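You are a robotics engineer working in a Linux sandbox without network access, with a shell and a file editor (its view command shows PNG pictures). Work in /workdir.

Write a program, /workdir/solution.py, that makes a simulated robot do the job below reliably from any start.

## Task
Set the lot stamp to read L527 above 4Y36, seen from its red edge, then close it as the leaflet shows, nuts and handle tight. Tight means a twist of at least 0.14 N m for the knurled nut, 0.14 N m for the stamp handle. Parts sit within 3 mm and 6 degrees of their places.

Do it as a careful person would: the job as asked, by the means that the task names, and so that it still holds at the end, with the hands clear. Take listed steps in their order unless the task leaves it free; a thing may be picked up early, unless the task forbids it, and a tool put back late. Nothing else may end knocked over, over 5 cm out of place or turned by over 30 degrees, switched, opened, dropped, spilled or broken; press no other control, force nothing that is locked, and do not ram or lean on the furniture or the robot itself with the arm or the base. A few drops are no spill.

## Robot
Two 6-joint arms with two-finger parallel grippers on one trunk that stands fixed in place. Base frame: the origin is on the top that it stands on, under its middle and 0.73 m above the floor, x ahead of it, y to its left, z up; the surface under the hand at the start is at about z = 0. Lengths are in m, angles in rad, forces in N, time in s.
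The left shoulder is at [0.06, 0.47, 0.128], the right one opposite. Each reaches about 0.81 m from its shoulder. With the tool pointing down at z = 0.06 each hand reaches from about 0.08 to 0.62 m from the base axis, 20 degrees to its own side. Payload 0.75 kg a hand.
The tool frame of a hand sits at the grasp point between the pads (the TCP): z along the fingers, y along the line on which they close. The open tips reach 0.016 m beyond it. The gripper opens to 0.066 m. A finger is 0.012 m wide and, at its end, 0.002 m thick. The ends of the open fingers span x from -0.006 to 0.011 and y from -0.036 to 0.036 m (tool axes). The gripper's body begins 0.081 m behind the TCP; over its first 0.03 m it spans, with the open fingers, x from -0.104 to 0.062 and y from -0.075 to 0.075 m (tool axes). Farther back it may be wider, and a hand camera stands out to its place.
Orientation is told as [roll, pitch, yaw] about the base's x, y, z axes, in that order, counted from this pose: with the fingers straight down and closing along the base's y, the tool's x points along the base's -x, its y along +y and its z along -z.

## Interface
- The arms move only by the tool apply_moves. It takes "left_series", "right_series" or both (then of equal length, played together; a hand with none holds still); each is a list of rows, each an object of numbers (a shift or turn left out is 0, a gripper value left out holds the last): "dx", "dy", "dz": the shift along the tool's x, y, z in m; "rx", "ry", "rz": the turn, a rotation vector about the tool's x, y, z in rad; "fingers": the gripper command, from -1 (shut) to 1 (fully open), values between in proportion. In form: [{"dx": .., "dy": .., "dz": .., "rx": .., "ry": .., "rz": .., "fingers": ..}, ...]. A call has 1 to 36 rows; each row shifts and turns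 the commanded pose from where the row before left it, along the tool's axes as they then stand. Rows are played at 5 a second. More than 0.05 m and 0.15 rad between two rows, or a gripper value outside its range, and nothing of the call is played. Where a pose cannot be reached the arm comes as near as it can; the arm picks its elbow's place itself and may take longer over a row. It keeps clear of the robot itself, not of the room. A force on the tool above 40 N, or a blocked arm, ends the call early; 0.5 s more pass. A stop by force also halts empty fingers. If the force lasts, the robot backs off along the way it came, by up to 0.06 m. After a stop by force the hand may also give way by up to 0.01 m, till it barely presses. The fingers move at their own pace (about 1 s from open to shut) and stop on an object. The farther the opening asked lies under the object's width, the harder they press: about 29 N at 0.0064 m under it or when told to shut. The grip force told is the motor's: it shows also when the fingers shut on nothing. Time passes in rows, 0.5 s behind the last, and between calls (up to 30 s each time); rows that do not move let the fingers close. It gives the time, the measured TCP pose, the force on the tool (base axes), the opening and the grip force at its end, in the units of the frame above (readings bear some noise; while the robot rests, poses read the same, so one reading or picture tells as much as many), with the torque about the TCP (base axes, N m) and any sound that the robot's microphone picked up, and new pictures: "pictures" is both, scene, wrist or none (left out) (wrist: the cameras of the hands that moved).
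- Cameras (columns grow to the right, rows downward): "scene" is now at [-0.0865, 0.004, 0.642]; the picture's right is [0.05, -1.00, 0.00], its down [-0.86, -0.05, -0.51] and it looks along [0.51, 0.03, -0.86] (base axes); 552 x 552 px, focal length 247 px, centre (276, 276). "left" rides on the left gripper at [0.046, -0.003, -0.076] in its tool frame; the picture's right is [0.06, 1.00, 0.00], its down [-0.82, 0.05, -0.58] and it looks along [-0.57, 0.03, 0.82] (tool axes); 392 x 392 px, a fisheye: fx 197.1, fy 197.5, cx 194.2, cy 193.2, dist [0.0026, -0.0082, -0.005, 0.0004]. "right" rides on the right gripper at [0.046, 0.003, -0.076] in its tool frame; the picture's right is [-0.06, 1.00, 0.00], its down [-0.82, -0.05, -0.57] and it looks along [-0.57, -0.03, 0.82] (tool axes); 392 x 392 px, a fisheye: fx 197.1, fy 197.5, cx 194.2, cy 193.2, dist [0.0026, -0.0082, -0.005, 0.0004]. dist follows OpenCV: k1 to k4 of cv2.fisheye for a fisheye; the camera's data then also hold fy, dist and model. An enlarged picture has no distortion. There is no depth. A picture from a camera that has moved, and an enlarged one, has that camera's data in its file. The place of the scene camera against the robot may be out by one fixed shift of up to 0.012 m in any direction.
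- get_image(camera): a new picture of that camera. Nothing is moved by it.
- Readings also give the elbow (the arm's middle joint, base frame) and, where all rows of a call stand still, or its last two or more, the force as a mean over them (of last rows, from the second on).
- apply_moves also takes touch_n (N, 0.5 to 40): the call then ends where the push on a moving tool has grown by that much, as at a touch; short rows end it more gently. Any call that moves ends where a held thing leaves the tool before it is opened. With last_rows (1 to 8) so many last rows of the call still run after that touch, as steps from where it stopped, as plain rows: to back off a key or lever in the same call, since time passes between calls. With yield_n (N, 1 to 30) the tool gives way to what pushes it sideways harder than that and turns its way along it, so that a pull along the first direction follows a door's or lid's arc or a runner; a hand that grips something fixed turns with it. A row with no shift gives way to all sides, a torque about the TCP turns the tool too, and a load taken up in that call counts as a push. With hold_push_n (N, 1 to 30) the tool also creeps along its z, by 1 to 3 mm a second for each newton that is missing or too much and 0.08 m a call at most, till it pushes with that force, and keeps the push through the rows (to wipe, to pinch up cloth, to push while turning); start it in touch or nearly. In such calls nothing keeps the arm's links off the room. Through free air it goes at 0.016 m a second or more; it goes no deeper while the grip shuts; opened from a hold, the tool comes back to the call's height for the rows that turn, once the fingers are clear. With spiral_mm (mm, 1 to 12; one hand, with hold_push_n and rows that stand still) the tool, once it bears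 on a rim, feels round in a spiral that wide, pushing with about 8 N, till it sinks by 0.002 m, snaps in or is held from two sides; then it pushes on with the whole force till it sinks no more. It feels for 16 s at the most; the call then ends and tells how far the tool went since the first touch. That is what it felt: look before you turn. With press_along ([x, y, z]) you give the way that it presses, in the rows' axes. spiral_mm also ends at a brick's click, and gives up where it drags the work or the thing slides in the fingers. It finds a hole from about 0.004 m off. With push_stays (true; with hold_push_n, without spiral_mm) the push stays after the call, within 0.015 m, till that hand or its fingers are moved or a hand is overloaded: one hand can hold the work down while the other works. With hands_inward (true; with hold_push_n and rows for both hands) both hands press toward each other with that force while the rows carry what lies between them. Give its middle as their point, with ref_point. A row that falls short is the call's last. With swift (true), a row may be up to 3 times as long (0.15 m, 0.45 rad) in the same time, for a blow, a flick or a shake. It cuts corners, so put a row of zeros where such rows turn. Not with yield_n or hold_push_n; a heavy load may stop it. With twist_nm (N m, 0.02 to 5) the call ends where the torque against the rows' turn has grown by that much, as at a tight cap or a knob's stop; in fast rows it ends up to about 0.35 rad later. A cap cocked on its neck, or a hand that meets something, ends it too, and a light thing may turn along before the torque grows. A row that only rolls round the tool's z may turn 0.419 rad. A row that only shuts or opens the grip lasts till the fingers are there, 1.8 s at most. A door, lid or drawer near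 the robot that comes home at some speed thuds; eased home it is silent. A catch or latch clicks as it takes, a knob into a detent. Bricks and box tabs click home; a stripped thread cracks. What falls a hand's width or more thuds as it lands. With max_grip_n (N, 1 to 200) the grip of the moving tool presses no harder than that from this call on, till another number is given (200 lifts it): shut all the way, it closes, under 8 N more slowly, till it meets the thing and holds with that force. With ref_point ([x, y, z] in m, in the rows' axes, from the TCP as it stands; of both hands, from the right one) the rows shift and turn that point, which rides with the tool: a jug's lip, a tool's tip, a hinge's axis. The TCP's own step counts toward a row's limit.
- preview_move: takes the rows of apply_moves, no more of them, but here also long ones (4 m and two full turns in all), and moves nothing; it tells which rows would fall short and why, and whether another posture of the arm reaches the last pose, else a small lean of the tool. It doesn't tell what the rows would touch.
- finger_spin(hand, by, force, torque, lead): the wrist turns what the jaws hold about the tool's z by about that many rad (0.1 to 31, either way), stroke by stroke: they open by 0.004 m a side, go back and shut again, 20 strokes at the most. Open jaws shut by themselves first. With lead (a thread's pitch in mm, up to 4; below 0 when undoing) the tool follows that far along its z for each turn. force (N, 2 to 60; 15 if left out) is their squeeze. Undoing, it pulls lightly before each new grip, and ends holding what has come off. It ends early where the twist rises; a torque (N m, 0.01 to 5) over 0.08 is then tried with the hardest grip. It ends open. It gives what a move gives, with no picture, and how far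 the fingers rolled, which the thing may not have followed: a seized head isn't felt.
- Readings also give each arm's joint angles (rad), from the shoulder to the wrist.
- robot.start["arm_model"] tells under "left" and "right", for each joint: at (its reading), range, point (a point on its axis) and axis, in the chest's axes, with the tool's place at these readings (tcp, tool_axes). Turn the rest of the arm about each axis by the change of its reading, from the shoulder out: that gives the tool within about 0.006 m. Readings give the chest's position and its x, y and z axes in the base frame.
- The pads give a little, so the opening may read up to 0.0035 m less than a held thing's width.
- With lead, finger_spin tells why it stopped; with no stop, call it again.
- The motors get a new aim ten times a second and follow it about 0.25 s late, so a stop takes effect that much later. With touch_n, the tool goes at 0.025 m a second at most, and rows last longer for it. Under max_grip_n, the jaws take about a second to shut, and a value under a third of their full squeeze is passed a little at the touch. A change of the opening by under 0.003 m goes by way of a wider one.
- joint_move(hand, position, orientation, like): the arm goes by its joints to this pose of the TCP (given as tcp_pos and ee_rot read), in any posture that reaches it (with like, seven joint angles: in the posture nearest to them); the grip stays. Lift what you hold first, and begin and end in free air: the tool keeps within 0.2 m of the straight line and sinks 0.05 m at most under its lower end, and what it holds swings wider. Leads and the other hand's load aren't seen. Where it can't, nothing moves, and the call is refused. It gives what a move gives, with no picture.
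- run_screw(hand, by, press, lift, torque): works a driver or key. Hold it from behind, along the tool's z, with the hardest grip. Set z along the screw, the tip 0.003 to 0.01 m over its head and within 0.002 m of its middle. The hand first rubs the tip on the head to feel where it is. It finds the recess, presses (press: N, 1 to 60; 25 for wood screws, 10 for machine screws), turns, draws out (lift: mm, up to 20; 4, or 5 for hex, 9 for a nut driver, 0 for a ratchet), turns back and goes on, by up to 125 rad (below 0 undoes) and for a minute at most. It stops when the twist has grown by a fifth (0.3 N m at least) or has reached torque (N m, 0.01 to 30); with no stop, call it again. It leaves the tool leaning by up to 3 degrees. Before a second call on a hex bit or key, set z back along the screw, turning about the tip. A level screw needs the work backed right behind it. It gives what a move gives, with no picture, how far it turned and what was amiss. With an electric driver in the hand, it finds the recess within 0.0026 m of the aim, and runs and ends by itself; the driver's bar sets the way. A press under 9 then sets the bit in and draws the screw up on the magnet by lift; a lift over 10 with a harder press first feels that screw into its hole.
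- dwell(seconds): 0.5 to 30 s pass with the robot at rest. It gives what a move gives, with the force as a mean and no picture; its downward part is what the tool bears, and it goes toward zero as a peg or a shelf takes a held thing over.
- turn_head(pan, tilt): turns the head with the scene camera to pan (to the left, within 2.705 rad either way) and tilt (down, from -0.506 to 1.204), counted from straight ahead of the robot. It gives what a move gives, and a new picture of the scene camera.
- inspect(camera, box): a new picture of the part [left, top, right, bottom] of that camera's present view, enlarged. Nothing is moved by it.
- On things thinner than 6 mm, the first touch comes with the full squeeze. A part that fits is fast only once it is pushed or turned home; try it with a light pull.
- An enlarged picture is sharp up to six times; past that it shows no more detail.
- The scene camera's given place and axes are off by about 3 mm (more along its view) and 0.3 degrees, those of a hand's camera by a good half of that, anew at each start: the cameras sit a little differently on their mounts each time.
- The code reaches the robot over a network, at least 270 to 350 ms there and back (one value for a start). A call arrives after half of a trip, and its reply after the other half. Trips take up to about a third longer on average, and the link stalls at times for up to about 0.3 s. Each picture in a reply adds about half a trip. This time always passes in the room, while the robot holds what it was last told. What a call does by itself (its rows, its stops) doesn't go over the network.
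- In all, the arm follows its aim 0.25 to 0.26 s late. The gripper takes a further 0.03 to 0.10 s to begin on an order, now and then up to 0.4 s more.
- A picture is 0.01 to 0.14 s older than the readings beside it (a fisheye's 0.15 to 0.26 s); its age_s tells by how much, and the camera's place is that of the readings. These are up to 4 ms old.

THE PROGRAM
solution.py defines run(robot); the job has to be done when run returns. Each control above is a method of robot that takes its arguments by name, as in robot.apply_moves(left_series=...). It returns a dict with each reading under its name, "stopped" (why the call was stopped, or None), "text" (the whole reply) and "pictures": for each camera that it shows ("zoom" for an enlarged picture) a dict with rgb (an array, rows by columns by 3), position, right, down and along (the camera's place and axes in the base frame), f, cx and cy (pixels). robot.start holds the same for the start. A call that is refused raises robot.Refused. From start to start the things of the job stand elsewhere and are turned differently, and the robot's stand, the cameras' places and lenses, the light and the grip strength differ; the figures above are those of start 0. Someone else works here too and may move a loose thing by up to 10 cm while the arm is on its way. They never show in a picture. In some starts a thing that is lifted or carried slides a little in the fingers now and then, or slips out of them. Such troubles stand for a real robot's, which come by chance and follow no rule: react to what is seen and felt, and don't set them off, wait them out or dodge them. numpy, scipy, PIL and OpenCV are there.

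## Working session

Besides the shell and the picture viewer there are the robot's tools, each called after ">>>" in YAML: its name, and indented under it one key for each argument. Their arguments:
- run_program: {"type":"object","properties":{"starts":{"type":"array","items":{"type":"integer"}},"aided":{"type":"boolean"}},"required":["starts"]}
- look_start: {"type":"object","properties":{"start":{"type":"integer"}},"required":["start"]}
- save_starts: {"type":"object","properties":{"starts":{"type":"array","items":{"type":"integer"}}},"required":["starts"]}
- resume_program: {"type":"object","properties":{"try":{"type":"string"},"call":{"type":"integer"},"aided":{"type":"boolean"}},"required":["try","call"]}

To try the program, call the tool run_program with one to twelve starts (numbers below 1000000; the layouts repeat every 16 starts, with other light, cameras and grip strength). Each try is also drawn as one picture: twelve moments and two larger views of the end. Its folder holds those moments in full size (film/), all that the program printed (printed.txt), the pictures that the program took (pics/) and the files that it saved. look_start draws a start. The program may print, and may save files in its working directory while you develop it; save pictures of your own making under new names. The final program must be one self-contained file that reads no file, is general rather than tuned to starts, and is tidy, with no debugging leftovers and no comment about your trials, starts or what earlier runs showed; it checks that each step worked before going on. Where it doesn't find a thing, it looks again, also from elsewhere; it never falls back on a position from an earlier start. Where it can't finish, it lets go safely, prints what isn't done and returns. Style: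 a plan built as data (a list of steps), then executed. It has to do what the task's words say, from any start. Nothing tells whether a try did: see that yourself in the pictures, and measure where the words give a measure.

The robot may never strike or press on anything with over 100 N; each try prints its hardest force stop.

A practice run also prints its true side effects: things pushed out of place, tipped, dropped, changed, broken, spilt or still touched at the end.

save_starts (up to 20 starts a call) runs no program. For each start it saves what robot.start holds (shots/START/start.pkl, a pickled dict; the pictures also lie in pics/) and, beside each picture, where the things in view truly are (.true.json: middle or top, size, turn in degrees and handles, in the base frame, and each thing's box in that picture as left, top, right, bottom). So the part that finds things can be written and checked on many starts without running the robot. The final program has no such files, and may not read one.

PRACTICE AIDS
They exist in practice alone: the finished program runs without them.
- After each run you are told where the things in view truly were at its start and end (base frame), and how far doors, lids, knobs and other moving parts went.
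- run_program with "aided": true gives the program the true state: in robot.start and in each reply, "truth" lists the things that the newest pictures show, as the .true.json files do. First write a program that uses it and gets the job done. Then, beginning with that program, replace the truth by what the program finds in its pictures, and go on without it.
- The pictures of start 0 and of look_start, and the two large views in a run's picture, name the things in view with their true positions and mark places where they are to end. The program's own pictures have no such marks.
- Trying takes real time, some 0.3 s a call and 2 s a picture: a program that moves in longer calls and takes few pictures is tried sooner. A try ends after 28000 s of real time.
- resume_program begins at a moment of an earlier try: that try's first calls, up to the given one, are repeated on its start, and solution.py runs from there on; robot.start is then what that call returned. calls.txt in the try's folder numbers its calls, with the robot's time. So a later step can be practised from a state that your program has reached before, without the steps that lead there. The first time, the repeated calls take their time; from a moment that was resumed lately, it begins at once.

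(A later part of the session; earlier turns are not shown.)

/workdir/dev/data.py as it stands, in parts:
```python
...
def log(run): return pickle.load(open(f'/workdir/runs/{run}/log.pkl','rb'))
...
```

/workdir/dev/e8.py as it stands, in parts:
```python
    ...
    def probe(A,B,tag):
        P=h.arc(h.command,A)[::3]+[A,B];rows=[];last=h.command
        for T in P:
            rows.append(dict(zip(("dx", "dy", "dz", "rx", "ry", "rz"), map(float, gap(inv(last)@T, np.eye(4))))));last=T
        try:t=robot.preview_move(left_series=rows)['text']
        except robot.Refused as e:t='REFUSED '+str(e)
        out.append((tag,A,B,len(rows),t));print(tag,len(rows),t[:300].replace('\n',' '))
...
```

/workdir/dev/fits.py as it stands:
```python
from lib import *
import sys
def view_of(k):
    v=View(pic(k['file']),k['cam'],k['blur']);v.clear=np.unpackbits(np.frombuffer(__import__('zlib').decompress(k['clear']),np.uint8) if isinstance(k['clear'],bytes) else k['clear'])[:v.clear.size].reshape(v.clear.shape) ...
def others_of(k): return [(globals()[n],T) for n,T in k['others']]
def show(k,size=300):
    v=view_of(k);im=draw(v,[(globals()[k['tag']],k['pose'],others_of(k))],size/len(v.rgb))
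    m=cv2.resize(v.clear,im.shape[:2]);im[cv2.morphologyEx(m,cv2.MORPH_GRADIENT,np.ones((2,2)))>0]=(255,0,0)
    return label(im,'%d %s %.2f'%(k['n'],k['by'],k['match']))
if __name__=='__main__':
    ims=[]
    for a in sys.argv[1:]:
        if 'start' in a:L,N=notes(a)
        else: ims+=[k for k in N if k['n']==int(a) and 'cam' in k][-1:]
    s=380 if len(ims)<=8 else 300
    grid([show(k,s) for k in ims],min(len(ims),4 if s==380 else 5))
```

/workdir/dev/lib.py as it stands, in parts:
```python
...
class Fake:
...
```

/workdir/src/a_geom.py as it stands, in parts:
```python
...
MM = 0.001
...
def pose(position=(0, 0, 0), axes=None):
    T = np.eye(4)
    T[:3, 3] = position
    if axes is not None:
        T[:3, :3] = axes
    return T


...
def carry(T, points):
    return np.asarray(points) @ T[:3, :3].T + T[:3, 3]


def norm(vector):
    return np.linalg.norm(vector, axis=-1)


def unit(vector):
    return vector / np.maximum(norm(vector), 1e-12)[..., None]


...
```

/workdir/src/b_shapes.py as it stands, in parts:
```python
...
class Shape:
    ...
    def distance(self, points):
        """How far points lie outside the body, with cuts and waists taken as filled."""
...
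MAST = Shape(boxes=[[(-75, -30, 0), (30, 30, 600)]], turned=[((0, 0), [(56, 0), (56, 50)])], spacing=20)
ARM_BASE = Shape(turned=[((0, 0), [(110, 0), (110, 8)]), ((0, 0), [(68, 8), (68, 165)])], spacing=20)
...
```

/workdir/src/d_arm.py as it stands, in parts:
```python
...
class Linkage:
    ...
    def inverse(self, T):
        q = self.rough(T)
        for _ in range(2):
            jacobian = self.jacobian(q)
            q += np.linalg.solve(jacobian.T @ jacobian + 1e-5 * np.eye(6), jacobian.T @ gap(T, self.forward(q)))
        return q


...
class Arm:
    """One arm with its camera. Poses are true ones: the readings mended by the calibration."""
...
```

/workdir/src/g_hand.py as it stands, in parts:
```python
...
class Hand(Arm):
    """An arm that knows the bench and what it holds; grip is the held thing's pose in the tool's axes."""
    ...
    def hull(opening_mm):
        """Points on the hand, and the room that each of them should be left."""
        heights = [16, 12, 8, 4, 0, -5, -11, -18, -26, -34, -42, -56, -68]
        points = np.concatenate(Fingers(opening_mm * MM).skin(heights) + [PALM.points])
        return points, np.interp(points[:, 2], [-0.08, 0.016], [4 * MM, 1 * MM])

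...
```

>>> run_program:
  starts: [59]
  aided: true

```text
start 59: the program ran to its end; ended at 46 s after 75 calls; force stops 0; side effects: none; picture: runs/017_start59/film.png
truly, at the start (base frame, m): stamp frame middle [0.187, 0.147, 0.024], turned 161.0 degrees; two type middle [0.309, 0.595, 0.014], turned -156.0 degrees; three type middle [0.347, 0.548, 0.009], turned -86.0 degrees; four type middle [0.204, 0.285, 0.014], turned -4.0 degrees; five type middle [0.509, 0.195, 0.014], turned 175.0 degrees; six type middle [0.502, 0.491, 0.022], turned -118.0 degrees; seven type middle [0.428, 0.32, 0.022], turned 90.0 degrees; letter l type middle [0.193, 0.441, 0.014], turned -90.0 degrees; letter y type middle [0.429, 0.205, 0.011], turned -39.0 degrees; stamp back plate middle [0.408, 0.051, 0.016], turned 129.0 degrees; knurled nut middle [0.243, -0.246, 0.015], turned 5.0 degrees; knurled nut middle [0.424, -0.096, 0.007], turned -168.0 degrees; stamp handle middle [0.484, -0.213, 0.037], turned -168.0 degrees; nine type middle [0.383, 0.285, 0.022], turned -90.0 degrees; eight type middle [0.383, 0.345, 0.022], turned -90.0 degrees; letter m type middle [0.298, 0.405, 0.022], turned -90.0 degrees
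truly, at the end (base frame, m): stamp frame middle [0.187, 0.147, 0.024], turned 161.0 degrees; two type middle [0.309, 0.595, 0.014], turned -156.0 degrees; three type middle [0.347, 0.548, 0.009], turned -86.0 degrees; four type middle [0.204, 0.285, 0.014], turned -4.0 degrees; five type middle [0.509, 0.195, 0.014], turned 175.0 degrees; six type middle [0.502, 0.491, 0.022], turned -118.0 degrees; seven type middle [0.428, 0.32, 0.022], turned 90.0 degrees; letter l type middle [0.193, 0.441, 0.014], turned -90.0 degrees; letter y type middle [0.429, 0.205, 0.011], turned -39.0 degrees; stamp back plate middle [0.408, 0.051, 0.016], turned 129.0 degrees; knurled nut middle [0.243, -0.246, 0.015], turned 5.0 degrees; knurled nut middle [0.424, -0.096, 0.007], turned -168.0 degrees; stamp handle middle [0.484, -0.213, 0.037], turned -168.0 degrees; letter m type middle [0.298, 0.405, 0.022], turned -90.0 degrees; blue jersey middle [0.141, -0.74, 0.022], its own corners (two of the hem, then the upper outer ends) [[0.191, -0.717, 0.003], [0.137, -0.746, 0.002], [0.109, -0.678, 0.001], [0.185, -0.855, 0.002]], the middle of its top edge [0.096, -0.775, 0.002], 22% lying open; lot stamp parts board middle [0.383, 0.375, 0.007], turned -90.0 degrees
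```

```bash
cd /workdir/dev; head -3 ../runs/017_start59/out.txt; cat > t35.py <<'E'
from lib import *
import re
out=pickle.load(open('../runs/017_start59/probe.pkl','rb'));A0=Arm(Fake(log('017_start59')),'left');S=A0.links.shoulder*[1,1,0]
P=[]
for tag,A,B,n,t in out:
    m=re.findall(r'row (\d+): ([^;]*); short by ([\d.]+) m and ([\d.]+)',t)
    last=[x for x in m if int(x[0])==n]
    if not last:print(tag,t[:150]);continue
    d=float(last[0][2]);T=pose(unit(A[:3,3]-B[:3,3])*d)@B
    pts,w=Hand.hull(50);pts=carry(T,pts)
    room=(ARM_BASE.distance(pts-S) if tag[0]=='base' else MAST.distance(pts));i=room.argmin()
    P.append((tag,T))
    if __name__=='__main__':print(tag,len(m),last[0][1][-18:],last[0][3],'r %.0f'%(norm((T[:3,3]-S*(tag[0]=='base'))[:2])/MM),'room %.0f'%(room[i]/MM),(Hand.hull(50)[0][i]/MM).round(),A0.links.inverse(T).round(2))
E
python3 t35.py
```

```text
('base', 0, 0, 0) 7 left hand would fall short: row 7 (row 7: the arm would meet the robot's body; short by 0.077 m and 0.0 rad; no clear posture reaches the last pose from here)
('base', 0, 0, 15) 7 left hand would fall short: row 7 (row 7: the arm would meet the robot's body; short by 0.063 m and 0.0 rad; no clear posture reaches the last pose from here)
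('base', 0, 0, 30) 7 left hand would fall short: row 7 (row 7: the arm would meet the robot's body; short by 0.06 m and 0.0 rad; no clear posture reaches the last pose from here)
('base', 0, 0, 0) 1 t the robot's body 0.0 r 137 room 7 [  62.    0. -108.] [ 0.   -0.5   2.78 -0.    0.86 -0.  ]
('base', 0, 0, 15) 1 t the robot's body 0.0 r 123 room 5 [  9. -25.  16.] [ 0.   -0.31  2.68 -0.    1.04 -0.  ]
('base', 0, 0, 30) 1 t the robot's body 0.0 r 120 room 5 [  4. -25.  16.] [ 0.   -0.09  2.56  0.    1.2  -0.  ]
('base', 0, 30, 0) 1 t the robot's body 0.0 r 165 room 32 [  62.   24. -100.] [-0.   -0.38  2.69  0.    0.82  0.52]
('base', 0, 30, 15) 1 t the robot's body 0.0 r 149 room 17 [ 9. 27. 16.] [-0.   -0.22  2.59  0.    1.03  0.52]
('base', 0, 30, 30) 1 t the robot's body 0.0 r 139 room 14 [ 9. 25. 16.] [-0.   -0.04  2.49  0.    1.21  0.52]
('base', 0, 60, 0) 1 t the robot's body 0.0 r 174 room 32 [  25.   72. -101.] [-0.   -0.34  2.67  0.    0.82  1.05]
('base', 0, 60, 15) 1 t the robot's body 0.0 r 161 room 22 [ 9. 27. 16.] [-0.   -0.18  2.56  0.    1.03  1.05]
('base', 0, 60, 30) 1 t the robot's body 0.0 r 150 room 19 [ 9. 25. 16.] [-0.   -0.01  2.45  0.    1.22  1.05]
('base', 0, 90, 0) 1 t the robot's body 0.0 r 173 room 33 [   0.   72. -101.] [-0.   -0.35  2.67  0.    0.82  1.57]
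('base', 0, 90, 15) 1 t the robot's body 0.0 r 159 room 21 [-1. 27. 16.] [-0.   -0.19  2.56  0.    1.03  1.57]
('base', 0, 90, 30) 1 t the robot's body 0.0 r 146 room 17 [-1. 25. 16.] [-0.   -0.02  2.47  0.    1.22  1.57]
('base', 0, 120, 0) 1 t the robot's body 0.0 r 171 room 31 [ -22.   72. -101.] [-0.   -0.35  2.68  0.    0.82  2.09]
('base', 0, 120, 15) 1 t the robot's body 0.0 r 157 room 22 [-1. 27. 16.] [-0.   -0.2   2.57  0.    1.03  2.09]
('base', 0, 120, 30) 1 t the robot's body 0.0 r 143 room 16 [-1. 25. 16.] [-0.   -0.03  2.48  0.    1.21  2.09]
('base', 0, 150, 0) 1 t the robot's body 0.0 r 162 room -4 [-112.   24. -129.] [-0.   -0.39  2.7   0.    0.83  2.62]
('base', 0, 150, 15) 1 t the robot's body 0.0 r 145 room 7 [-112.   24. -101.] [-0.   -0.24  2.61  0.    1.03  2.62]
('base', 0, 150, 30) 1 t the robot's body 0.0 r 133 room 11 [-1. 25. 16.] [-0.   -0.05  2.51  0.    1.21  2.62]
('base', 0, -60, 0) 1 t the robot's body 0.0 r 172 room 30 [  25.  -72. -101.] [ 0.   -0.35  2.67 -0.    0.82 -1.05]
('base', 0, -60, 15) 1 t the robot's body 0.0 r 156 room 17 [  9. -27.  16.] [ 0.   -0.2   2.57 -0.    1.03 -1.05]
('base', 0, -60, 30) 1 t the robot's body 0.0 r 145 room 16 [  4. -25.  16.] [ 0.   -0.02  2.47 -0.    1.22 -1.05]
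('base', -80, 0, 0) 1 t the robot's body 0.0 r 133 room 3 [  62.    0. -108.] [ 1.4  -0.52  2.79 -0.    0.87 -0.  ]
('base', -80, 0, 15) 1 t the robot's body 0.0 r 120 room 4 [  9. -25.  16.] [ 1.4  -0.32  2.69 -0.    1.04 -0.  ]
('base', -80, 0, 30) 1 t the robot's body 0.0 r 118 room 4 [-1. 25. 16.] [ 1.4  -0.1   2.56  0.    1.2  -0.  ]
('base', -80, 30, 0) 1 t the robot's body 0.0 r 157 room 24 [  62.   24. -100.] [ 1.4  -0.41  2.72  0.    0.83  0.52]
('base', -80, 30, 15) 1 t the robot's body 0.0 r 142 room 11 [ 9. 27. 16.] [ 1.4  -0.24  2.62  0.    1.03  0.52]
('base', -80, 30, 30) 1 t the robot's body 0.0 r 132 room 11 [-1. 25. 16.] [ 1.4  -0.06  2.51  0.    1.21  0.52]
('base', -80, 60, 0) 1 t the robot's body 0.0 r 165 room 23 [  25.   72. -101.] [ 1.4  -0.38  2.69  0.    0.82  1.05]
('base', -80, 60, 15) 1 t the robot's body 0.0 r 150 room 13 [ 9. 27. 16.] [ 1.4  -0.22  2.59  0.    1.03  1.05]
('base', -80, 60, 30) 1 t the robot's body 0.0 r 138 room 14 [-1. 25. 16.] [ 1.4  -0.04  2.49  0.    1.21  1.05]
('base', -80, 90, 0) 1 t the robot's body 0.0 r 168 room 28 [   0.   72. -101.] [ 1.4  -0.36  2.69  0.    0.82  1.57]
('base', -80, 90, 15) 1 t the robot's body 0.0 r 153 room 16 [-1. 27. 16.] [ 1.4  -0.21  2.58  0.    1.03  1.57]
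('base', -80, 90, 30) 1 t the robot's body 0.0 r 142 room 16 [-1. 25. 16.] [ 1.4  -0.03  2.48  0.    1.21  1.57]
('base', -80, 120, 0) 1 t the robot's body 0.0 r 172 room 32 [ -22.   72. -101.] [ 1.4  -0.35  2.67  0.    0.82  2.09]
('base', -80, 120, 15) 1 t the robot's body 0.0 r 155 room 20 [-1. 27. 16.] [ 1.4  -0.2   2.58  0.    1.03  2.09]
('base', -80, 120, 30) 1 t the robot's body 0.0 r 142 room 15 [-1. 25. 16.] [ 1.4  -0.03  2.48  0.    1.21  2.09]
('base', -80, 150, 0) 1 t the robot's body 0.0 r 160 room -6 [-112.   24. -129.] [ 1.4  -0.4   2.71  0.    0.83  2.62]
('base', -80, 150, 15) 1 t the robot's body 0.0 r 144 room 6 [-112.   24. -101.] [ 1.4  -0.24  2.61  0.    1.03  2.62]
('base', -80, 150, 30) 1 t the robot's body 0.0 r 132 room 11 [-1. 25. 16.] [ 1.4  -0.06  2.52  0.    1.21  2.62]
('base', -80, -60, 0) 1 t the robot's body 0.0 r 171 room 29 [  25.  -72. -101.] [ 1.4  -0.35  2.68 -0.    0.82 -1.05]
('base', -80, -60, 15) 1 t the robot's body 0.0 r 155 room 17 [  9. -27.  16.] [ 1.4  -0.2   2.57 -0.    1.03 -1.05]
('base', -80, -60, 30) 1 t the robot's body 0.0 r 143 room 16 [ -1. -25.  16.] [ 1.4  -0.03  2.48 -0.    1.21 -1.05]
('mast', 0, 0, 0.05) 1 t the robot's body 0.0 r 97 room -8 [  25.  -72. -101.] [ 1.49  0.49  1.47 -0.    1.18  0.05]
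('mast', 0, 30, 0.05) 1 t the robot's body 0.0 r 92 room -6 [  25.  -72. -101.] [1.5  0.49 1.47 0.   1.18 0.58]
('mast', 0, 60, 0.05) 1 t the robot's body 0.0 r 71 room -25 [  62.  -24. -100.] [1.55 0.49 1.48 0.   1.18 1.15]
('mast', 0, 90, 0.05) 1 t the robot's body 0.0 r 69 room -22 [  62.    0. -108.] [1.55 0.49 1.48 0.   1.18 1.68]
('mast', 0, 120, 0.05) 1 t the robot's body 0.0 r 82 room -12 [  62.   24. -100.] [1.52 0.49 1.48 0.   1.18 2.17]
('mast', 0, 150, 0.05) 1 t the robot's body 0.0 r 95 room -11 [  25.   72. -101.] [1.5  0.49 1.47 0.   1.18 2.67]
('mast', 0, -60, 0.05) 1 t the robot's body 0.0 r 78 room -13 [ -60.  -24. -150.] [ 1.53  0.49  1.48 -0.    1.18 -0.96]
('mast', 0, -90, 0.05) 1 t the robot's body 0.0 r 113 room -28 [-112.  -16. -150.] [ 1.46  0.5   1.46 -0.    1.18 -1.56]
('mast', 0, -120, 0.05) 1 t the robot's body 0.0 r 94 room -18 [ -90.   24. -150.] [ 1.5   0.49  1.47 -0.    1.18 -2.04]
('mast', -30, 0, 0.05) 1 t the robot's body 0.0 r 91 room -12 [ 34. -58. -56.] [ 1.53  0.64  1.21 -0.    1.29  0.05]
('mast', -30, 30, 0.05) 1 t the robot's body 0.0 r 73 room -22 [  62.  -24. -100.] [1.56 0.61 1.27 0.   1.27 0.6 ]
('mast', -30, 60, 0.05) 1 t the robot's body 0.0 r 73 room -20 [  62.    0. -108.] [1.56 0.61 1.27 0.   1.27 1.12]
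('mast', -30, 90, 0.05) 1 t the robot's body 0.0 r 81 room -9 [  55.   24. -108.] [1.55 0.62 1.24 0.   1.28 1.63]
('mast', -30, 120, 0.05) 1 t the robot's body 0.0 r 96 room -8 [  25.   72. -101.] [1.53 0.65 1.19 0.   1.3  2.13]
('mast', -30, 150, 0.05) 1 t the robot's body 0.0 r 95 room -13 [   0.   72. -101.] [1.53 0.65 1.19 0.   1.3  2.66]
('mast', -30, -60, 0.05) 1 t the robot's body 0.0 r 95 room -7 [ -22.  -72. -101.] [ 1.53  0.65  1.19 -0.    1.3  -1.01]
('mast', -30, -90, 0.05) 1 t the robot's body 0.0 r 75 room -12 [ -60.  -24. -150.] [ 1.56  0.61  1.26 -0.    1.27 -1.5 ]
('mast', -30, -120, 0.05) 1 t the robot's body 0.0 r 114 room -25 [-112.  -16. -150.] [ 1.5   0.69  1.12 -0.    1.33 -2.09]
('mast', 40, 0, 0.05) 1 t the robot's body 0.0 r 91 room -1 [-25. -58. -56.] [ 1.55  0.31  1.76 -0.    1.07  0.06]
('mast', 40, 30, 0.05) 1 t the robot's body 0.0 r 95 room -10 [   0.  -72. -101.] [1.54 0.31 1.77 0.   1.06 0.57]
('mast', 40, 60, 0.05) 1 t the robot's body 0.0 r 95 room -11 [  25.  -72. -101.] [1.54 0.31 1.77 0.   1.06 1.1 ]
('mast', 40, 90, 0.05) 1 t the robot's body 0.0 r 79 room -8 [  62.  -24. -100.] [1.57 0.33 1.73 0.   1.08 1.65]
('mast', 40, 120, 0.05) 1 t the robot's body 0.0 r 72 room -19 [  62.    0. -108.] [1.58 0.35 1.71 0.   1.09 2.19]
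('mast', 40, 150, 0.05) 1 t the robot's body 0.0 r 71 room -24 [  62.   24. -100.] [1.58 0.35 1.71 0.   1.09 2.71]
('mast', 40, -60, 0.05) 1 t the robot's body 0.0 r 116 room -24 [-112.   16. -150.] [ 1.5   0.27  1.83 -0.    1.04 -1.04]
('mast', 40, -90, 0.05) 1 t the robot's body 0.0 r 79 room -12 [-112.   24. -143.] [ 1.57  0.33  1.73 -0.    1.08 -1.49]
('mast', 40, -120, 0.05) 1 t the robot's body 0.0 r 97 room -6 [ -22.   72. -101.] [ 1.54  0.3   1.78 -0.    1.06 -2.05]
```

```bash
cd /workdir/dev; sed -n '/set the 2/,$p' ../runs/016_start53/out.txt | head -42 | cut -c1-170; grep -B8 -A3 "Could not set the 3" ../runs/016_start48/out.txt | cut -c1-420;  python3 fits.py 016_start53 182 184 221 223 016_start48 267 016_start51 344
```

```text
== [114 t268] set the 2 cpu 27
    [116 t277] recognise TYPE m0.80 n102 [3.27 -7.31 -2.48 | 0.02 -0.63 115.48]
   [116 t277] scout left type 2 [383. 358.  21.] y-65 t1 true two type [382. 361.  22.] y-64 t0
   [116 t277] first_leg type 2 [383. 358.  21.] y-65 t1 left c0.2 side 8 lean 1,0 FIT
    [118 t282] pick TYPE m0.81 n99 [-0.75 0.16 0.22 | -0.31 0.27 0.20]
    [120 t284] pick TYPE m0.77 n99 [0.26 0.13 0.25 | -0.04 0.02 -0.02]
   [125 t293] pick o20.8 F[ 0.5 -1.4 -5.6] M-0.02[-0.44 0.03 -0.72 | -0.08 -0.10 -0.15]
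    [127 t300] examine_held TYPE m0.75 n64 [1.13 -0.23 0.38 | -0.72 0.43 -0.23]
    [128 t300] examine_stamp FRAME m0.80 n408 [-0.93 -0.67 -0.64 | -0.10 -0.05 -0.05]
   [138 t314] aim [-0.65 0.64 0.01 | 0.28 0.22 0.02] z6.0
    [143 t321] examine_held TYPE m0.80 n38 [5.67 -2.87 2.44 | -8.90 -15.28 -0.24]
   [143 t321] push_home type False [5.40 -2.95 4.02 | -9.09 -15.44 -0.34] o20.8 F[-0.7 -2.2 11.5] M-0.01
   [149 t329] aim [-0.09 0.25 0.00 | 0.40 0.23 0.26] z2.8
   [150 t331] push_home type False [-0.25 -0.08 13.66 | 0.14 0.20 0.26] o20.8 F[ 1.8 -0.4  7.9] M0.02
    [153 t334] examine_held TYPE m0.72 n50 [6.50 -3.51 1.58 | -7.85 -14.61 -0.26]
    [154 t334] examine_stamp FRAME m0.74 n338 [-0.28 -0.06 -0.50 | -0.05 -0.02 0.02]
Could not set the 2: the place of the type 2 is out of reach.
   [162 t356] set_down done
   [180 t365] look_over frame [153. -64.  26.] y-28 t0; back plate [ 222. -270.   18.] y86 t1; handle [ 374. -396.   37.] y10 t0; nut [428. -29.   6.] y-0 t0; nut [390. -
    [182 t392] recognise TYPE m0.60 n102 [-0.82 -1.61 -7.49 | -0.72 0.30 30.33]
    [182 t392] recognise TYPE m0.75 n138 [16.15 -9.98 4.62 | 1.53 -0.40 -59.73]
    [182 t392] recognise TYPE m0.65 n138 [30.85 7.08 3.31 | -1.80 -0.56 -149.93]
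    [182 t392] recognise TYPE m0.42 n168 [-0.92 -1.41 5.15 | -0.77 0.30 30.34]
   [182 t392] scout right type [253.  -4.  14.] y-60 t91 true two type [258.  -3.   9.] y-149 t90
   [182 t392] first_leg type [253.  -4.  14.] y-60 t91 left c11.3 side 8 lean 31,60 [0.27 0.  ]
    [185 t409] pick TYPE m0.61 n103 [1.34 1.45 -3.60 | 0.28 -0.39 -0.16]
    [187 t412] pick TYPE m0.66 n101 [1.82 -3.00 -0.05 | -1.06 0.07 -0.14]
Could not set the 2: the fingers did not close squarely on the type.
   [218 t448] look_over frame [153. -64.  26.] y-28 t0; back plate [ 222. -270.   18.] y86 t1; handle [ 374. -396.   37.] y-1 t0; nut [428. -29.   6.] y-0 t0; nut [390. -
    [221 t479] recognise TYPE m0.46 n102 [1.46 -3.84 -3.56 | -1.31 -0.26 30.75]
    [221 t479] recognise TYPE m0.70 n138 [18.06 -10.03 0.96 | 1.52 -0.36 -58.94]
    [221 t479] recognise TYPE m0.66 n138 [32.80 7.06 -1.02 | -2.30 -1.02 -149.19]
    [221 t479] recognise TYPE m0.40 n180 [-0.88 -2.49 -0.28 | -0.34 -0.91 31.11]
   [221 t479] scout right type [254.  -5.  14.] y-59 t91 true two type [258.  -4.   9.] y-149 t90
   [221 t479] first_leg type [254.  -5.  14.] y-59 t91 left c10.7 side 8 lean 46,45 [0.27 0.  ]
    [225 t503] pick TYPE m0.35 n96 [-7.48 -8.31 -1.25 | -0.22 -0.09 -0.90]
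Could not set the 2: the type is not where it was.
   [249 t535] look_over frame [156. -65.  26.] y-28 t0; back plate [ 223. -270.   23.] y86 t1; handle [ 378. -399.   37.] y-0 t0; nut [433. -29.   7.] y0 t0; nut [394. -7
    [252 t567] recognise TYPE m0.57 n102 [-2.46 -2.03 -10.12 | -0.53 0.12 31.10]
    [252 t567] recognise TYPE m0.66 n138 [14.32 -9.85 1.44 | 1.34 -0.09 -58.55]
    [252 t567] recognise TYPE m0.61 n138 [29.03 7.31 -1.16 | -2.65 -0.39 -148.80]
    [252 t567] recognise TYPE m0.39 n180 [-2.73 -1.65 1.90 | -1.14 0.00 31.17]
    [267 t505] recognise TYPE m0.00 n102 [4.10 0.62 -0.00 | 0.00 0.00 0.00]
    [267 t505] recognise TYPE m0.00 n164 [7.43 -17.40 0.00 | 0.00 0.00 -20.00]
    [267 t505] recognise TYPE m0.00 n163 [24.42 -2.64 -0.00 | -0.00 0.00 -110.00]
    [267 t505] recognise TYPE m0.00 n170 [4.36 -19.55 -0.00 | 0.00 0.00 10.00]
    [267 t505] recognise TYPE m0.00 n102 [4.10 0.62 -0.00 | 0.00 0.00 0.00]
    [267 t505] recognise TYPE m0.00 n164 [8.03 -16.96 0.00 | 0.00 0.00 -20.00]
    [267 t505] recognise TYPE m0.00 n138 [39.43 -1.30 -0.00 | 0.00 0.00 180.00]
    [267 t505] recognise TYPE m0.00 n171 [2.53 0.26 0.00 | 0.00 0.00 0.00]
Could not set the 3: the type 3 is not where it was.
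   [291 t521] look_over frame [292. -73.  26.] y-45 t0; back plate [ 367. -254.   21.] y41 t0; handle [426. -53.  29.] y-10 t0; nut [ 407. -376.   14.] y-0 t0; nut [ 394. -468.   14.] y-0 t0; type 3 [345.  16.  15.] y-153 t0; type M [244. 307.  23.] y-89 t0; type 9 [329. 188.  23.] y-89 t0; type 6 [284. 163.  23.] y76 t0; type 8 [329. 248.  23.] y-90 t0
    [293 t548] recognise TYPE m0.88 n89 [6.70 -5.69 0.92 | -0.05 0.11 27.01]
   [293 t548] scout left type 3 [351.  10.  16.] y-153 t0 true three typ [349.  12.  14.] y-153 t0
```

View /tmp/a.png

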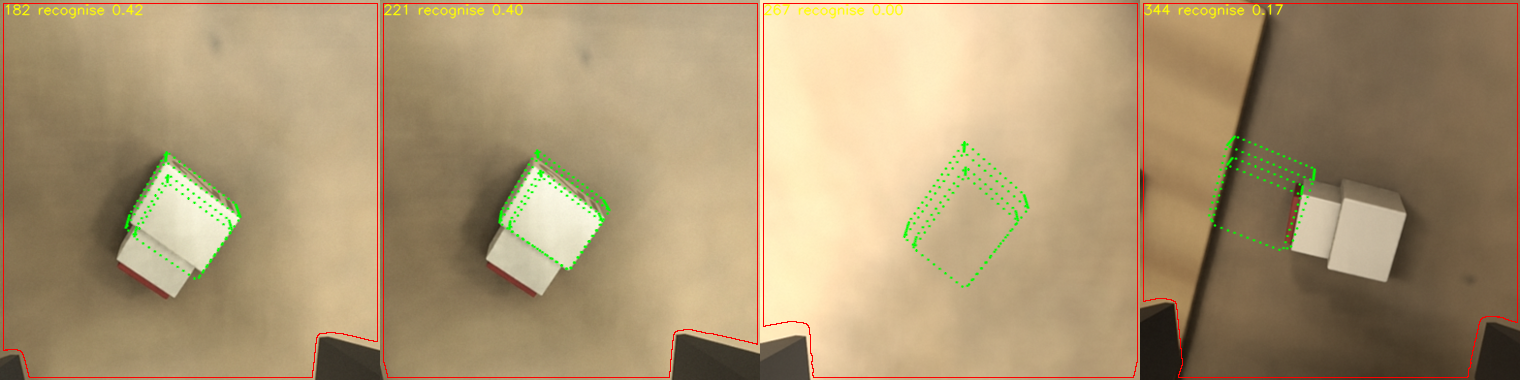

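```bash
cd /workdir && wc src/* dev/*.py | tail -80 && cat mk.sh && cat src/a_geom.py src/b_shapes.py
```

```text
    83    223   1750 src/a_geom.py
   146   1112   7973 src/b_shapes.py
   173   1063   8820 src/c_view.py
   291   1545  13648 src/d_arm.py
   150    902   7090 src/e_bench.py
   100    605   5626 src/e_signs.py
   186   1158  10154 src/f_survey.py
   394   2325  20116 src/g_hand.py
   100    713   5759 src/h_route.py
   225   1124  10291 src/i_job.py
    46    174   2719 dev/data.py
    24     38   1127 dev/e1.py
    27     74   1446 dev/e2.py
    52    158   3168 dev/e3.py
    15     41    788 dev/e4.py
    57    120   3653 dev/e5.py
    84    206   5322 dev/e6.py
     7     11    338 dev/e7.py
    27     67   1153 dev/e8.py
    14     51    647 dev/ed.py
    16     67    900 dev/fits.py
    36    141   2259 dev/ik1.py
    35     89   1486 dev/ik2.py
    68    245   4321 dev/kin.py
    10     52    873 dev/leads.py
    29     82   1499 dev/lib.py
    27     76   1204 dev/logw.py
    18     73   1392 dev/m.py
     4     20    314 dev/mkstate.py
    28    132   1798 dev/s1.py
    29     96   1747 dev/shapeopt.py
     2    458   3987 dev/state.py
    27     89   1736 dev/sv.py
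    23     58   1232 dev/t1.py
    23     61   1212 dev/t10.py
    10     43    538 dev/t11.py
    12     50    726 dev/t12.py
    24     74   1861 dev/t13.py
    20     46   1524 dev/t14.py
    32     89   2176 dev/t15.py
     9     23    664 dev/t16.py
    22     63    964 dev/t17.py
    11     51    714 dev/t18.py
     9     41    602 dev/t19.py
    23     71   1238 dev/t2.py
    25     85   1391 dev/t20.py
    12     36    703 dev/t21.py
    14     69    866 dev/t22.py
     8     32    485 dev/t23.py
     9     30    329 dev/t24.py
    23    127   1543 dev/t25.py
    10     70    737 dev/t26.py
    13     53    952 dev/t27.py
    13     42    832 dev/t3.py
    16     35    616 dev/t30.py
     8     24    448 dev/t31.py
    12     43    591 dev/t32.py
    30     92   1525 dev/t33.py
     8     24    442 dev/t34.py
    13     43    774 dev/t35.py
    14     29    629 dev/t4.py
    38    120   2175 dev/t5.py
    24     71   1197 dev/t6.py
    17     55    976 dev/t7.py
    16     44    838 dev/t8.py
     8     47    570 dev/t9.py
     7     39    297 dev/tr.py
    70    277   4246 dev/tracew.py
    39    109   2056 dev/x_base.py
    29    132   2230 dev/xc.py
  3224  15728 176003 total
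#!/bin/sh
cd /workdir; cat src/*.py "$@" > solution.py; python3 -m py_compile solution.py; date
import collections
import functools
import itertools

import cv2
import numpy as np
from scipy import ndimage
from scipy.optimize import least_squares
from scipy.spatial import cKDTree
from scipy.spatial.transform import Rotation

MM = 0.001
DEG = np.pi / 180
X, Y, Z = np.eye(3)


# ---------------------------------------------------------------- poses

def pose(position=(0, 0, 0), axes=None):
    T = np.eye(4)
    T[:3, 3] = position
    if axes is not None:
        T[:3, :3] = axes
    return T


def rot(vector):
    return cv2.Rodrigues(np.asarray(vector, float))[0]


def rotvec(axes):
    return Rotation.from_matrix(axes[:3, :3]).as_rotvec()


def inv(T):
    return pose(-T[:3, :3].T @ T[:3, 3], T[:3, :3].T)


def carry(T, points):
    return np.asarray(points) @ T[:3, :3].T + T[:3, 3]


def norm(vector):
    return np.linalg.norm(vector, axis=-1)


def unit(vector):
    return vector / np.maximum(norm(vector), 1e-12)[..., None]


def wrap(angle):
    return (angle + np.pi) % (2 * np.pi) - np.pi


def nudged(T, change):
    """T shifted and turned about its own origin by a six-vector in the outer axes."""
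    return pose(T[:3, 3] + change[:3], rot(change[3:]) @ T[:3, :3])


def gap(T, start):
    """The six-vector that nudges start into T."""
    return np.r_[T[:3, 3] - start[:3, 3], rotvec(T[:3, :3] @ start[:3, :3].T)]


def raised(T, height):
    return pose(height * Z) @ T


def yaw_of(T):
    return np.arctan2(T[1, 0], T[0, 0])


def flat(position, yaw):
    return pose(position, rot(yaw * Z))


def angle_between(a, b):
    return np.arctan2(norm(np.cross(a, b)), a @ b)


def swing(a, b):
    """The shortest turn that takes direction a to direction b."""
    return rot(unit(np.cross(a, b)) * angle_between(a, b))


# ---------------------------------------------------------------- shapes of the parts

class Shape:
    """A rigid body of boxes, box-shaped cuts and turned profiles, given in millimetres."""

    RAY = np.r_[0.3, 0.7, 1.2, 2, 3, 4, np.arange(5.5, 30, 2), np.arange(31, 75, 4)] * MM

    def __init__(self, boxes=(), cuts=(), turned=(), bores=(), spacing=2.0):
        self.spacing = spacing * MM
        self.boxes = [np.array(b, float) * MM for b in boxes]
        self.cuts = [np.array(b, float) * MM for b in cuts]
        self.turned = [(np.array(at, float) * MM, np.array(rz, float) * MM) for at, rz in turned]
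        edges = [edge for box in self.boxes + self.cuts for edge in self.box_edges(box)]
        edges += [self.ring(at, r, z) for at, profile in self.turned for r, z in profile]
        edges += [self.ring(np.array(at) * MM, r * MM, z * MM) for at, r, z in bores]
        self.points, self.tangents = (np.concatenate(part) for part in zip(*edges))
        self.low, self.high = self.points.min(0), self.points.max(0)
        self.middle = (self.low + self.high) / 2
        self.corners = np.array(list(itertools.product(*zip(self.low, self.high))))

    def line(self, a, b):
        count = max(1, round(norm(b - a) / self.spacing))
        share = (np.arange(count)[:, None] + 0.5) / count
        return a + share * (b - a), np.tile(unit(b - a), (count, 1))

    def ring(self, at, radius, z):
        count = max(12, round(2 * np.pi * radius / self.spacing))
        angle = np.arange(count)[:, None] * 2 * np.pi / count
        return (np.r_[at, z] + radius * (np.cos(angle) * X + np.sin(angle) * Y),
                np.cos(angle) * Y - np.sin(angle) * X)

    def box_edges(self, box):
        corners = np.array(list(itertools.product(*box.T)))
        return [self.line(a, b) for a, b in itertools.combinations(corners, 2)
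                if np.count_nonzero(a != b) == 1]

    def solid(self, points, margin=-0.02 * MM):
        x, y, z = np.moveaxis(points, -1, 0)

        def within(box, extra):
            (x0, y0, z0), (x1, y1, z1) = box[0] - extra, box[1] + extra
            return (x > x0) & (x < x1) & (y > y0) & (y < y1) & (z > z0) & (z < z1)

        inside = np.zeros(x.shape, bool)
        for box in self.boxes:
            inside |= within(box, margin)
        for cut in self.cuts:
            inside &= ~within(cut, np.array([-margin, -margin, 1]))
        for at, profile in self.turned:
            radius = np.interp(z, profile[:, 1], profile[:, 0])
            inside |= ((np.hypot(x - at[0], y - at[1]) < radius + margin)
                       & (z > profile[0, 1] - margin) & (z < profile[-1, 1] + margin))
        return inside

    def hides(self, points, eye, margin=-0.02 * MM):
        rays = points[:, None] + self.RAY[:, None] * unit(eye - points)[:, None]
        near = np.all((rays > self.low - 3 * MM) & (rays < self.high + 3 * MM), axis=-1)
        near[near] = self.solid(rays[near], margin)
        return near.any(1)

    def outline(self, eye):
        """Points and tangents of the edges and rims that show from eye."""
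        edges = [(self.points, self.tangents)]
        for at, profile in self.turned:
            toward = eye[:2] - at
            for (r0, z0), (r1, z1) in zip(profile, profile[1:]):
                cosine = (r0 + (r1 - r0) / (z1 - z0) * (eye[2] - z0)) / max(norm(toward), 1e-9)
                for side in (-1, 1) if abs(cosine) < 1 else ():
                    angle = np.arctan2(toward[1], toward[0]) + side * np.arccos(cosine)
                    out = np.cos(angle) * X + np.sin(angle) * Y
                    edges.append(self.line(np.r_[at, z0] + r0 * out, np.r_[at, z1] + r1 * out))
        points, tangents = (np.concatenate(part) for part in zip(*edges))
        shown = ~self.hides(points, eye)
        return points[shown], tangents[shown]

    def distance(self, points):
        """How far points lie outside the body, with cuts and waists taken as filled."""
        excesses = [np.abs(points - box.mean(0)) - np.ptp(box, axis=0) / 2 for box in self.boxes]
        for at, profile in self.turned:
            bottom, top = profile[[0, -1], 1]
            excesses.append(np.c_[norm(points[:, :2] - at) - profile[:, 0].max(),
                                  np.abs(points[:, 2] - (top + bottom) / 2) - (top - bottom) / 2])
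        return np.min([norm(np.maximum(e, 0)) + np.minimum(e.max(1), 0) for e in excesses], axis=0)


class Lines(Shape):
    """Edges that always show, given as chains of corners."""

    def __init__(self, chains, spacing):
        self.spacing = spacing * MM
        edges = [self.line(a, b) for chain in chains for a, b in zip(chain, chain[1:])]
        self.points, self.tangents = (np.concatenate(part) for part in zip(*edges))
        self.middle = self.points.mean(0)

    def outline(self, eye):
        return self.points, self.tangents


class Fingers(Lines):
    """The two fingers at one opening, in the tool's axes: their silhouette and their cross-sections."""

    RIM = np.array([(15.1, 16.2, -15), (9.3, 1.7, 16), (9.3, 0, 16), (-0.8, 0, 16), (-11.4, 2.9, -15)]) * MM
    SECTIONS = np.array([(-81, -25, 25, 6, 33), (-56, -25, 34, 5, 33), (-42, -21, 22, 5, 29),
                         (16, -0.8, 9.3, 0, 1.7)]) * MM

    def __init__(self, opening):
        self.opening = opening
        super().__init__(self.pair(self.RIM), spacing=2)

    def pair(self, points):
        return [(points + self.opening / 2 * Y) * [1, side, 1] for side in (-1, 1)]

    def skin(self, heights):
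        """Points round each finger at the given heights in millimetres."""
        points = []
        for z in np.array(heights) * MM:
            x0, x1, y0, y1 = (np.interp(z, self.SECTIONS[:, 0], side) for side in self.SECTIONS.T[1:])
            points += [(x, y, z) for x in np.linspace(x0, x1, 2 + int((x1 - x0) / 0.009)) for y in (y0, y1)]
        return self.pair(np.array(points))


POCKETS = [(x, y) for y in (22, -22) for x in (-34.5, -11.5, 11.5, 34.5)]
STUDS = [(-62, 0), (62, 0)]
STUD = Shape(turned=[((0, 0), [(3, 0), (3, 12), (2.1, 13)])], spacing=0.8)
FRAME = Shape(boxes=[[(-76, -43, 4), (76, 43, 13)], [(-76, -45.9, 4), (76, -43, 13)]],
              cuts=[[(x - 7.65, y - 9.65, 4), (x + 7.65, y + 9.65, 13)] for x, y in POCKETS],
              turned=[(at, [(3, 13), (3, 46), (2.1, 47)]) for at in STUDS], spacing=3)
TYPE = Shape(boxes=[[(-9, -11, 13), (9, 11, 28)], [(-7, -9, 3), (7, 9, 13)]], spacing=1.6)
PLATE = Shape(boxes=[[(-76, -40, 1), (76, 40, 6)]], bores=[(at, 3.7, 6) for at in STUDS], spacing=3,
              turned=[((0, 0), [(13, 6), (13, 20)]), ((0, 0), [(4, 20), (4, 31), (3, 32)])])
NUT = Shape(turned=[((0, 0), [(10, 0), (11, 3), (11, 13)])], bores=[((0, 0), 3.3, z) for z in (0, 13)], spacing=1.6)
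HANDLE = Shape(turned=[((0, 0), [(14, 0), (14, 15), (10.5, 25), (19, 34), (19, 49), (11, 58)])], spacing=2.5)
BOARD = Shape(boxes=[[(-145, -135, 0), (145, 135, 8)]], spacing=8)
RAILS = Shape(boxes=[[(x - 16.5, -115, 8), (x + 16.5, 115, 14)] for x in (-85, 0, 85)], spacing=8)
LEAFLET = Shape(boxes=[[(0, -210, 0), (110, 210, 297)]], spacing=50)
LEAFLET_LEAN = pose(axes=rot(27 * DEG * Y))
LEAFLET_FOOT = Lines([carry(LEAFLET_LEAN, [(0, -0.21, 0.08), (0, -0.21, 0), (0, 0.21, 0), (0, 0.21, 0.08)])], spacing=8)
WALL = Shape(boxes=[[(0, -900, 0), (100, 900, 900)], [(-150, -900, 420), (0, 900, 900)]], spacing=500)
MAST = Shape(boxes=[[(-75, -30, 0), (30, 30, 600)]], turned=[((0, 0), [(56, 0), (56, 50)])], spacing=20)
ARM_BASE = Shape(turned=[((0, 0), [(110, 0), (110, 8)]), ((0, 0), [(68, 8), (68, 165)])], spacing=20)
ARM_FOOT = np.array([(103.5, 20, 6), (103.5, -39, 6), (103.5, -39, 0), (43.5, -99, 0), (-41.5, -99, 0),
                     (-75, -65.5, 0)]) * MM
PALM = Shape(boxes=[[(-22, -72, -108), (25, 72, -81)], [(-22, -24, -108), (62, 24, -78)], [(0, -72, -108), (1, 72, -81)],
                    [(-112, -24, -150), (-22, 24, -94)], [(-28, -38, -225), (35, 38, -108)]], spacing=14)
```

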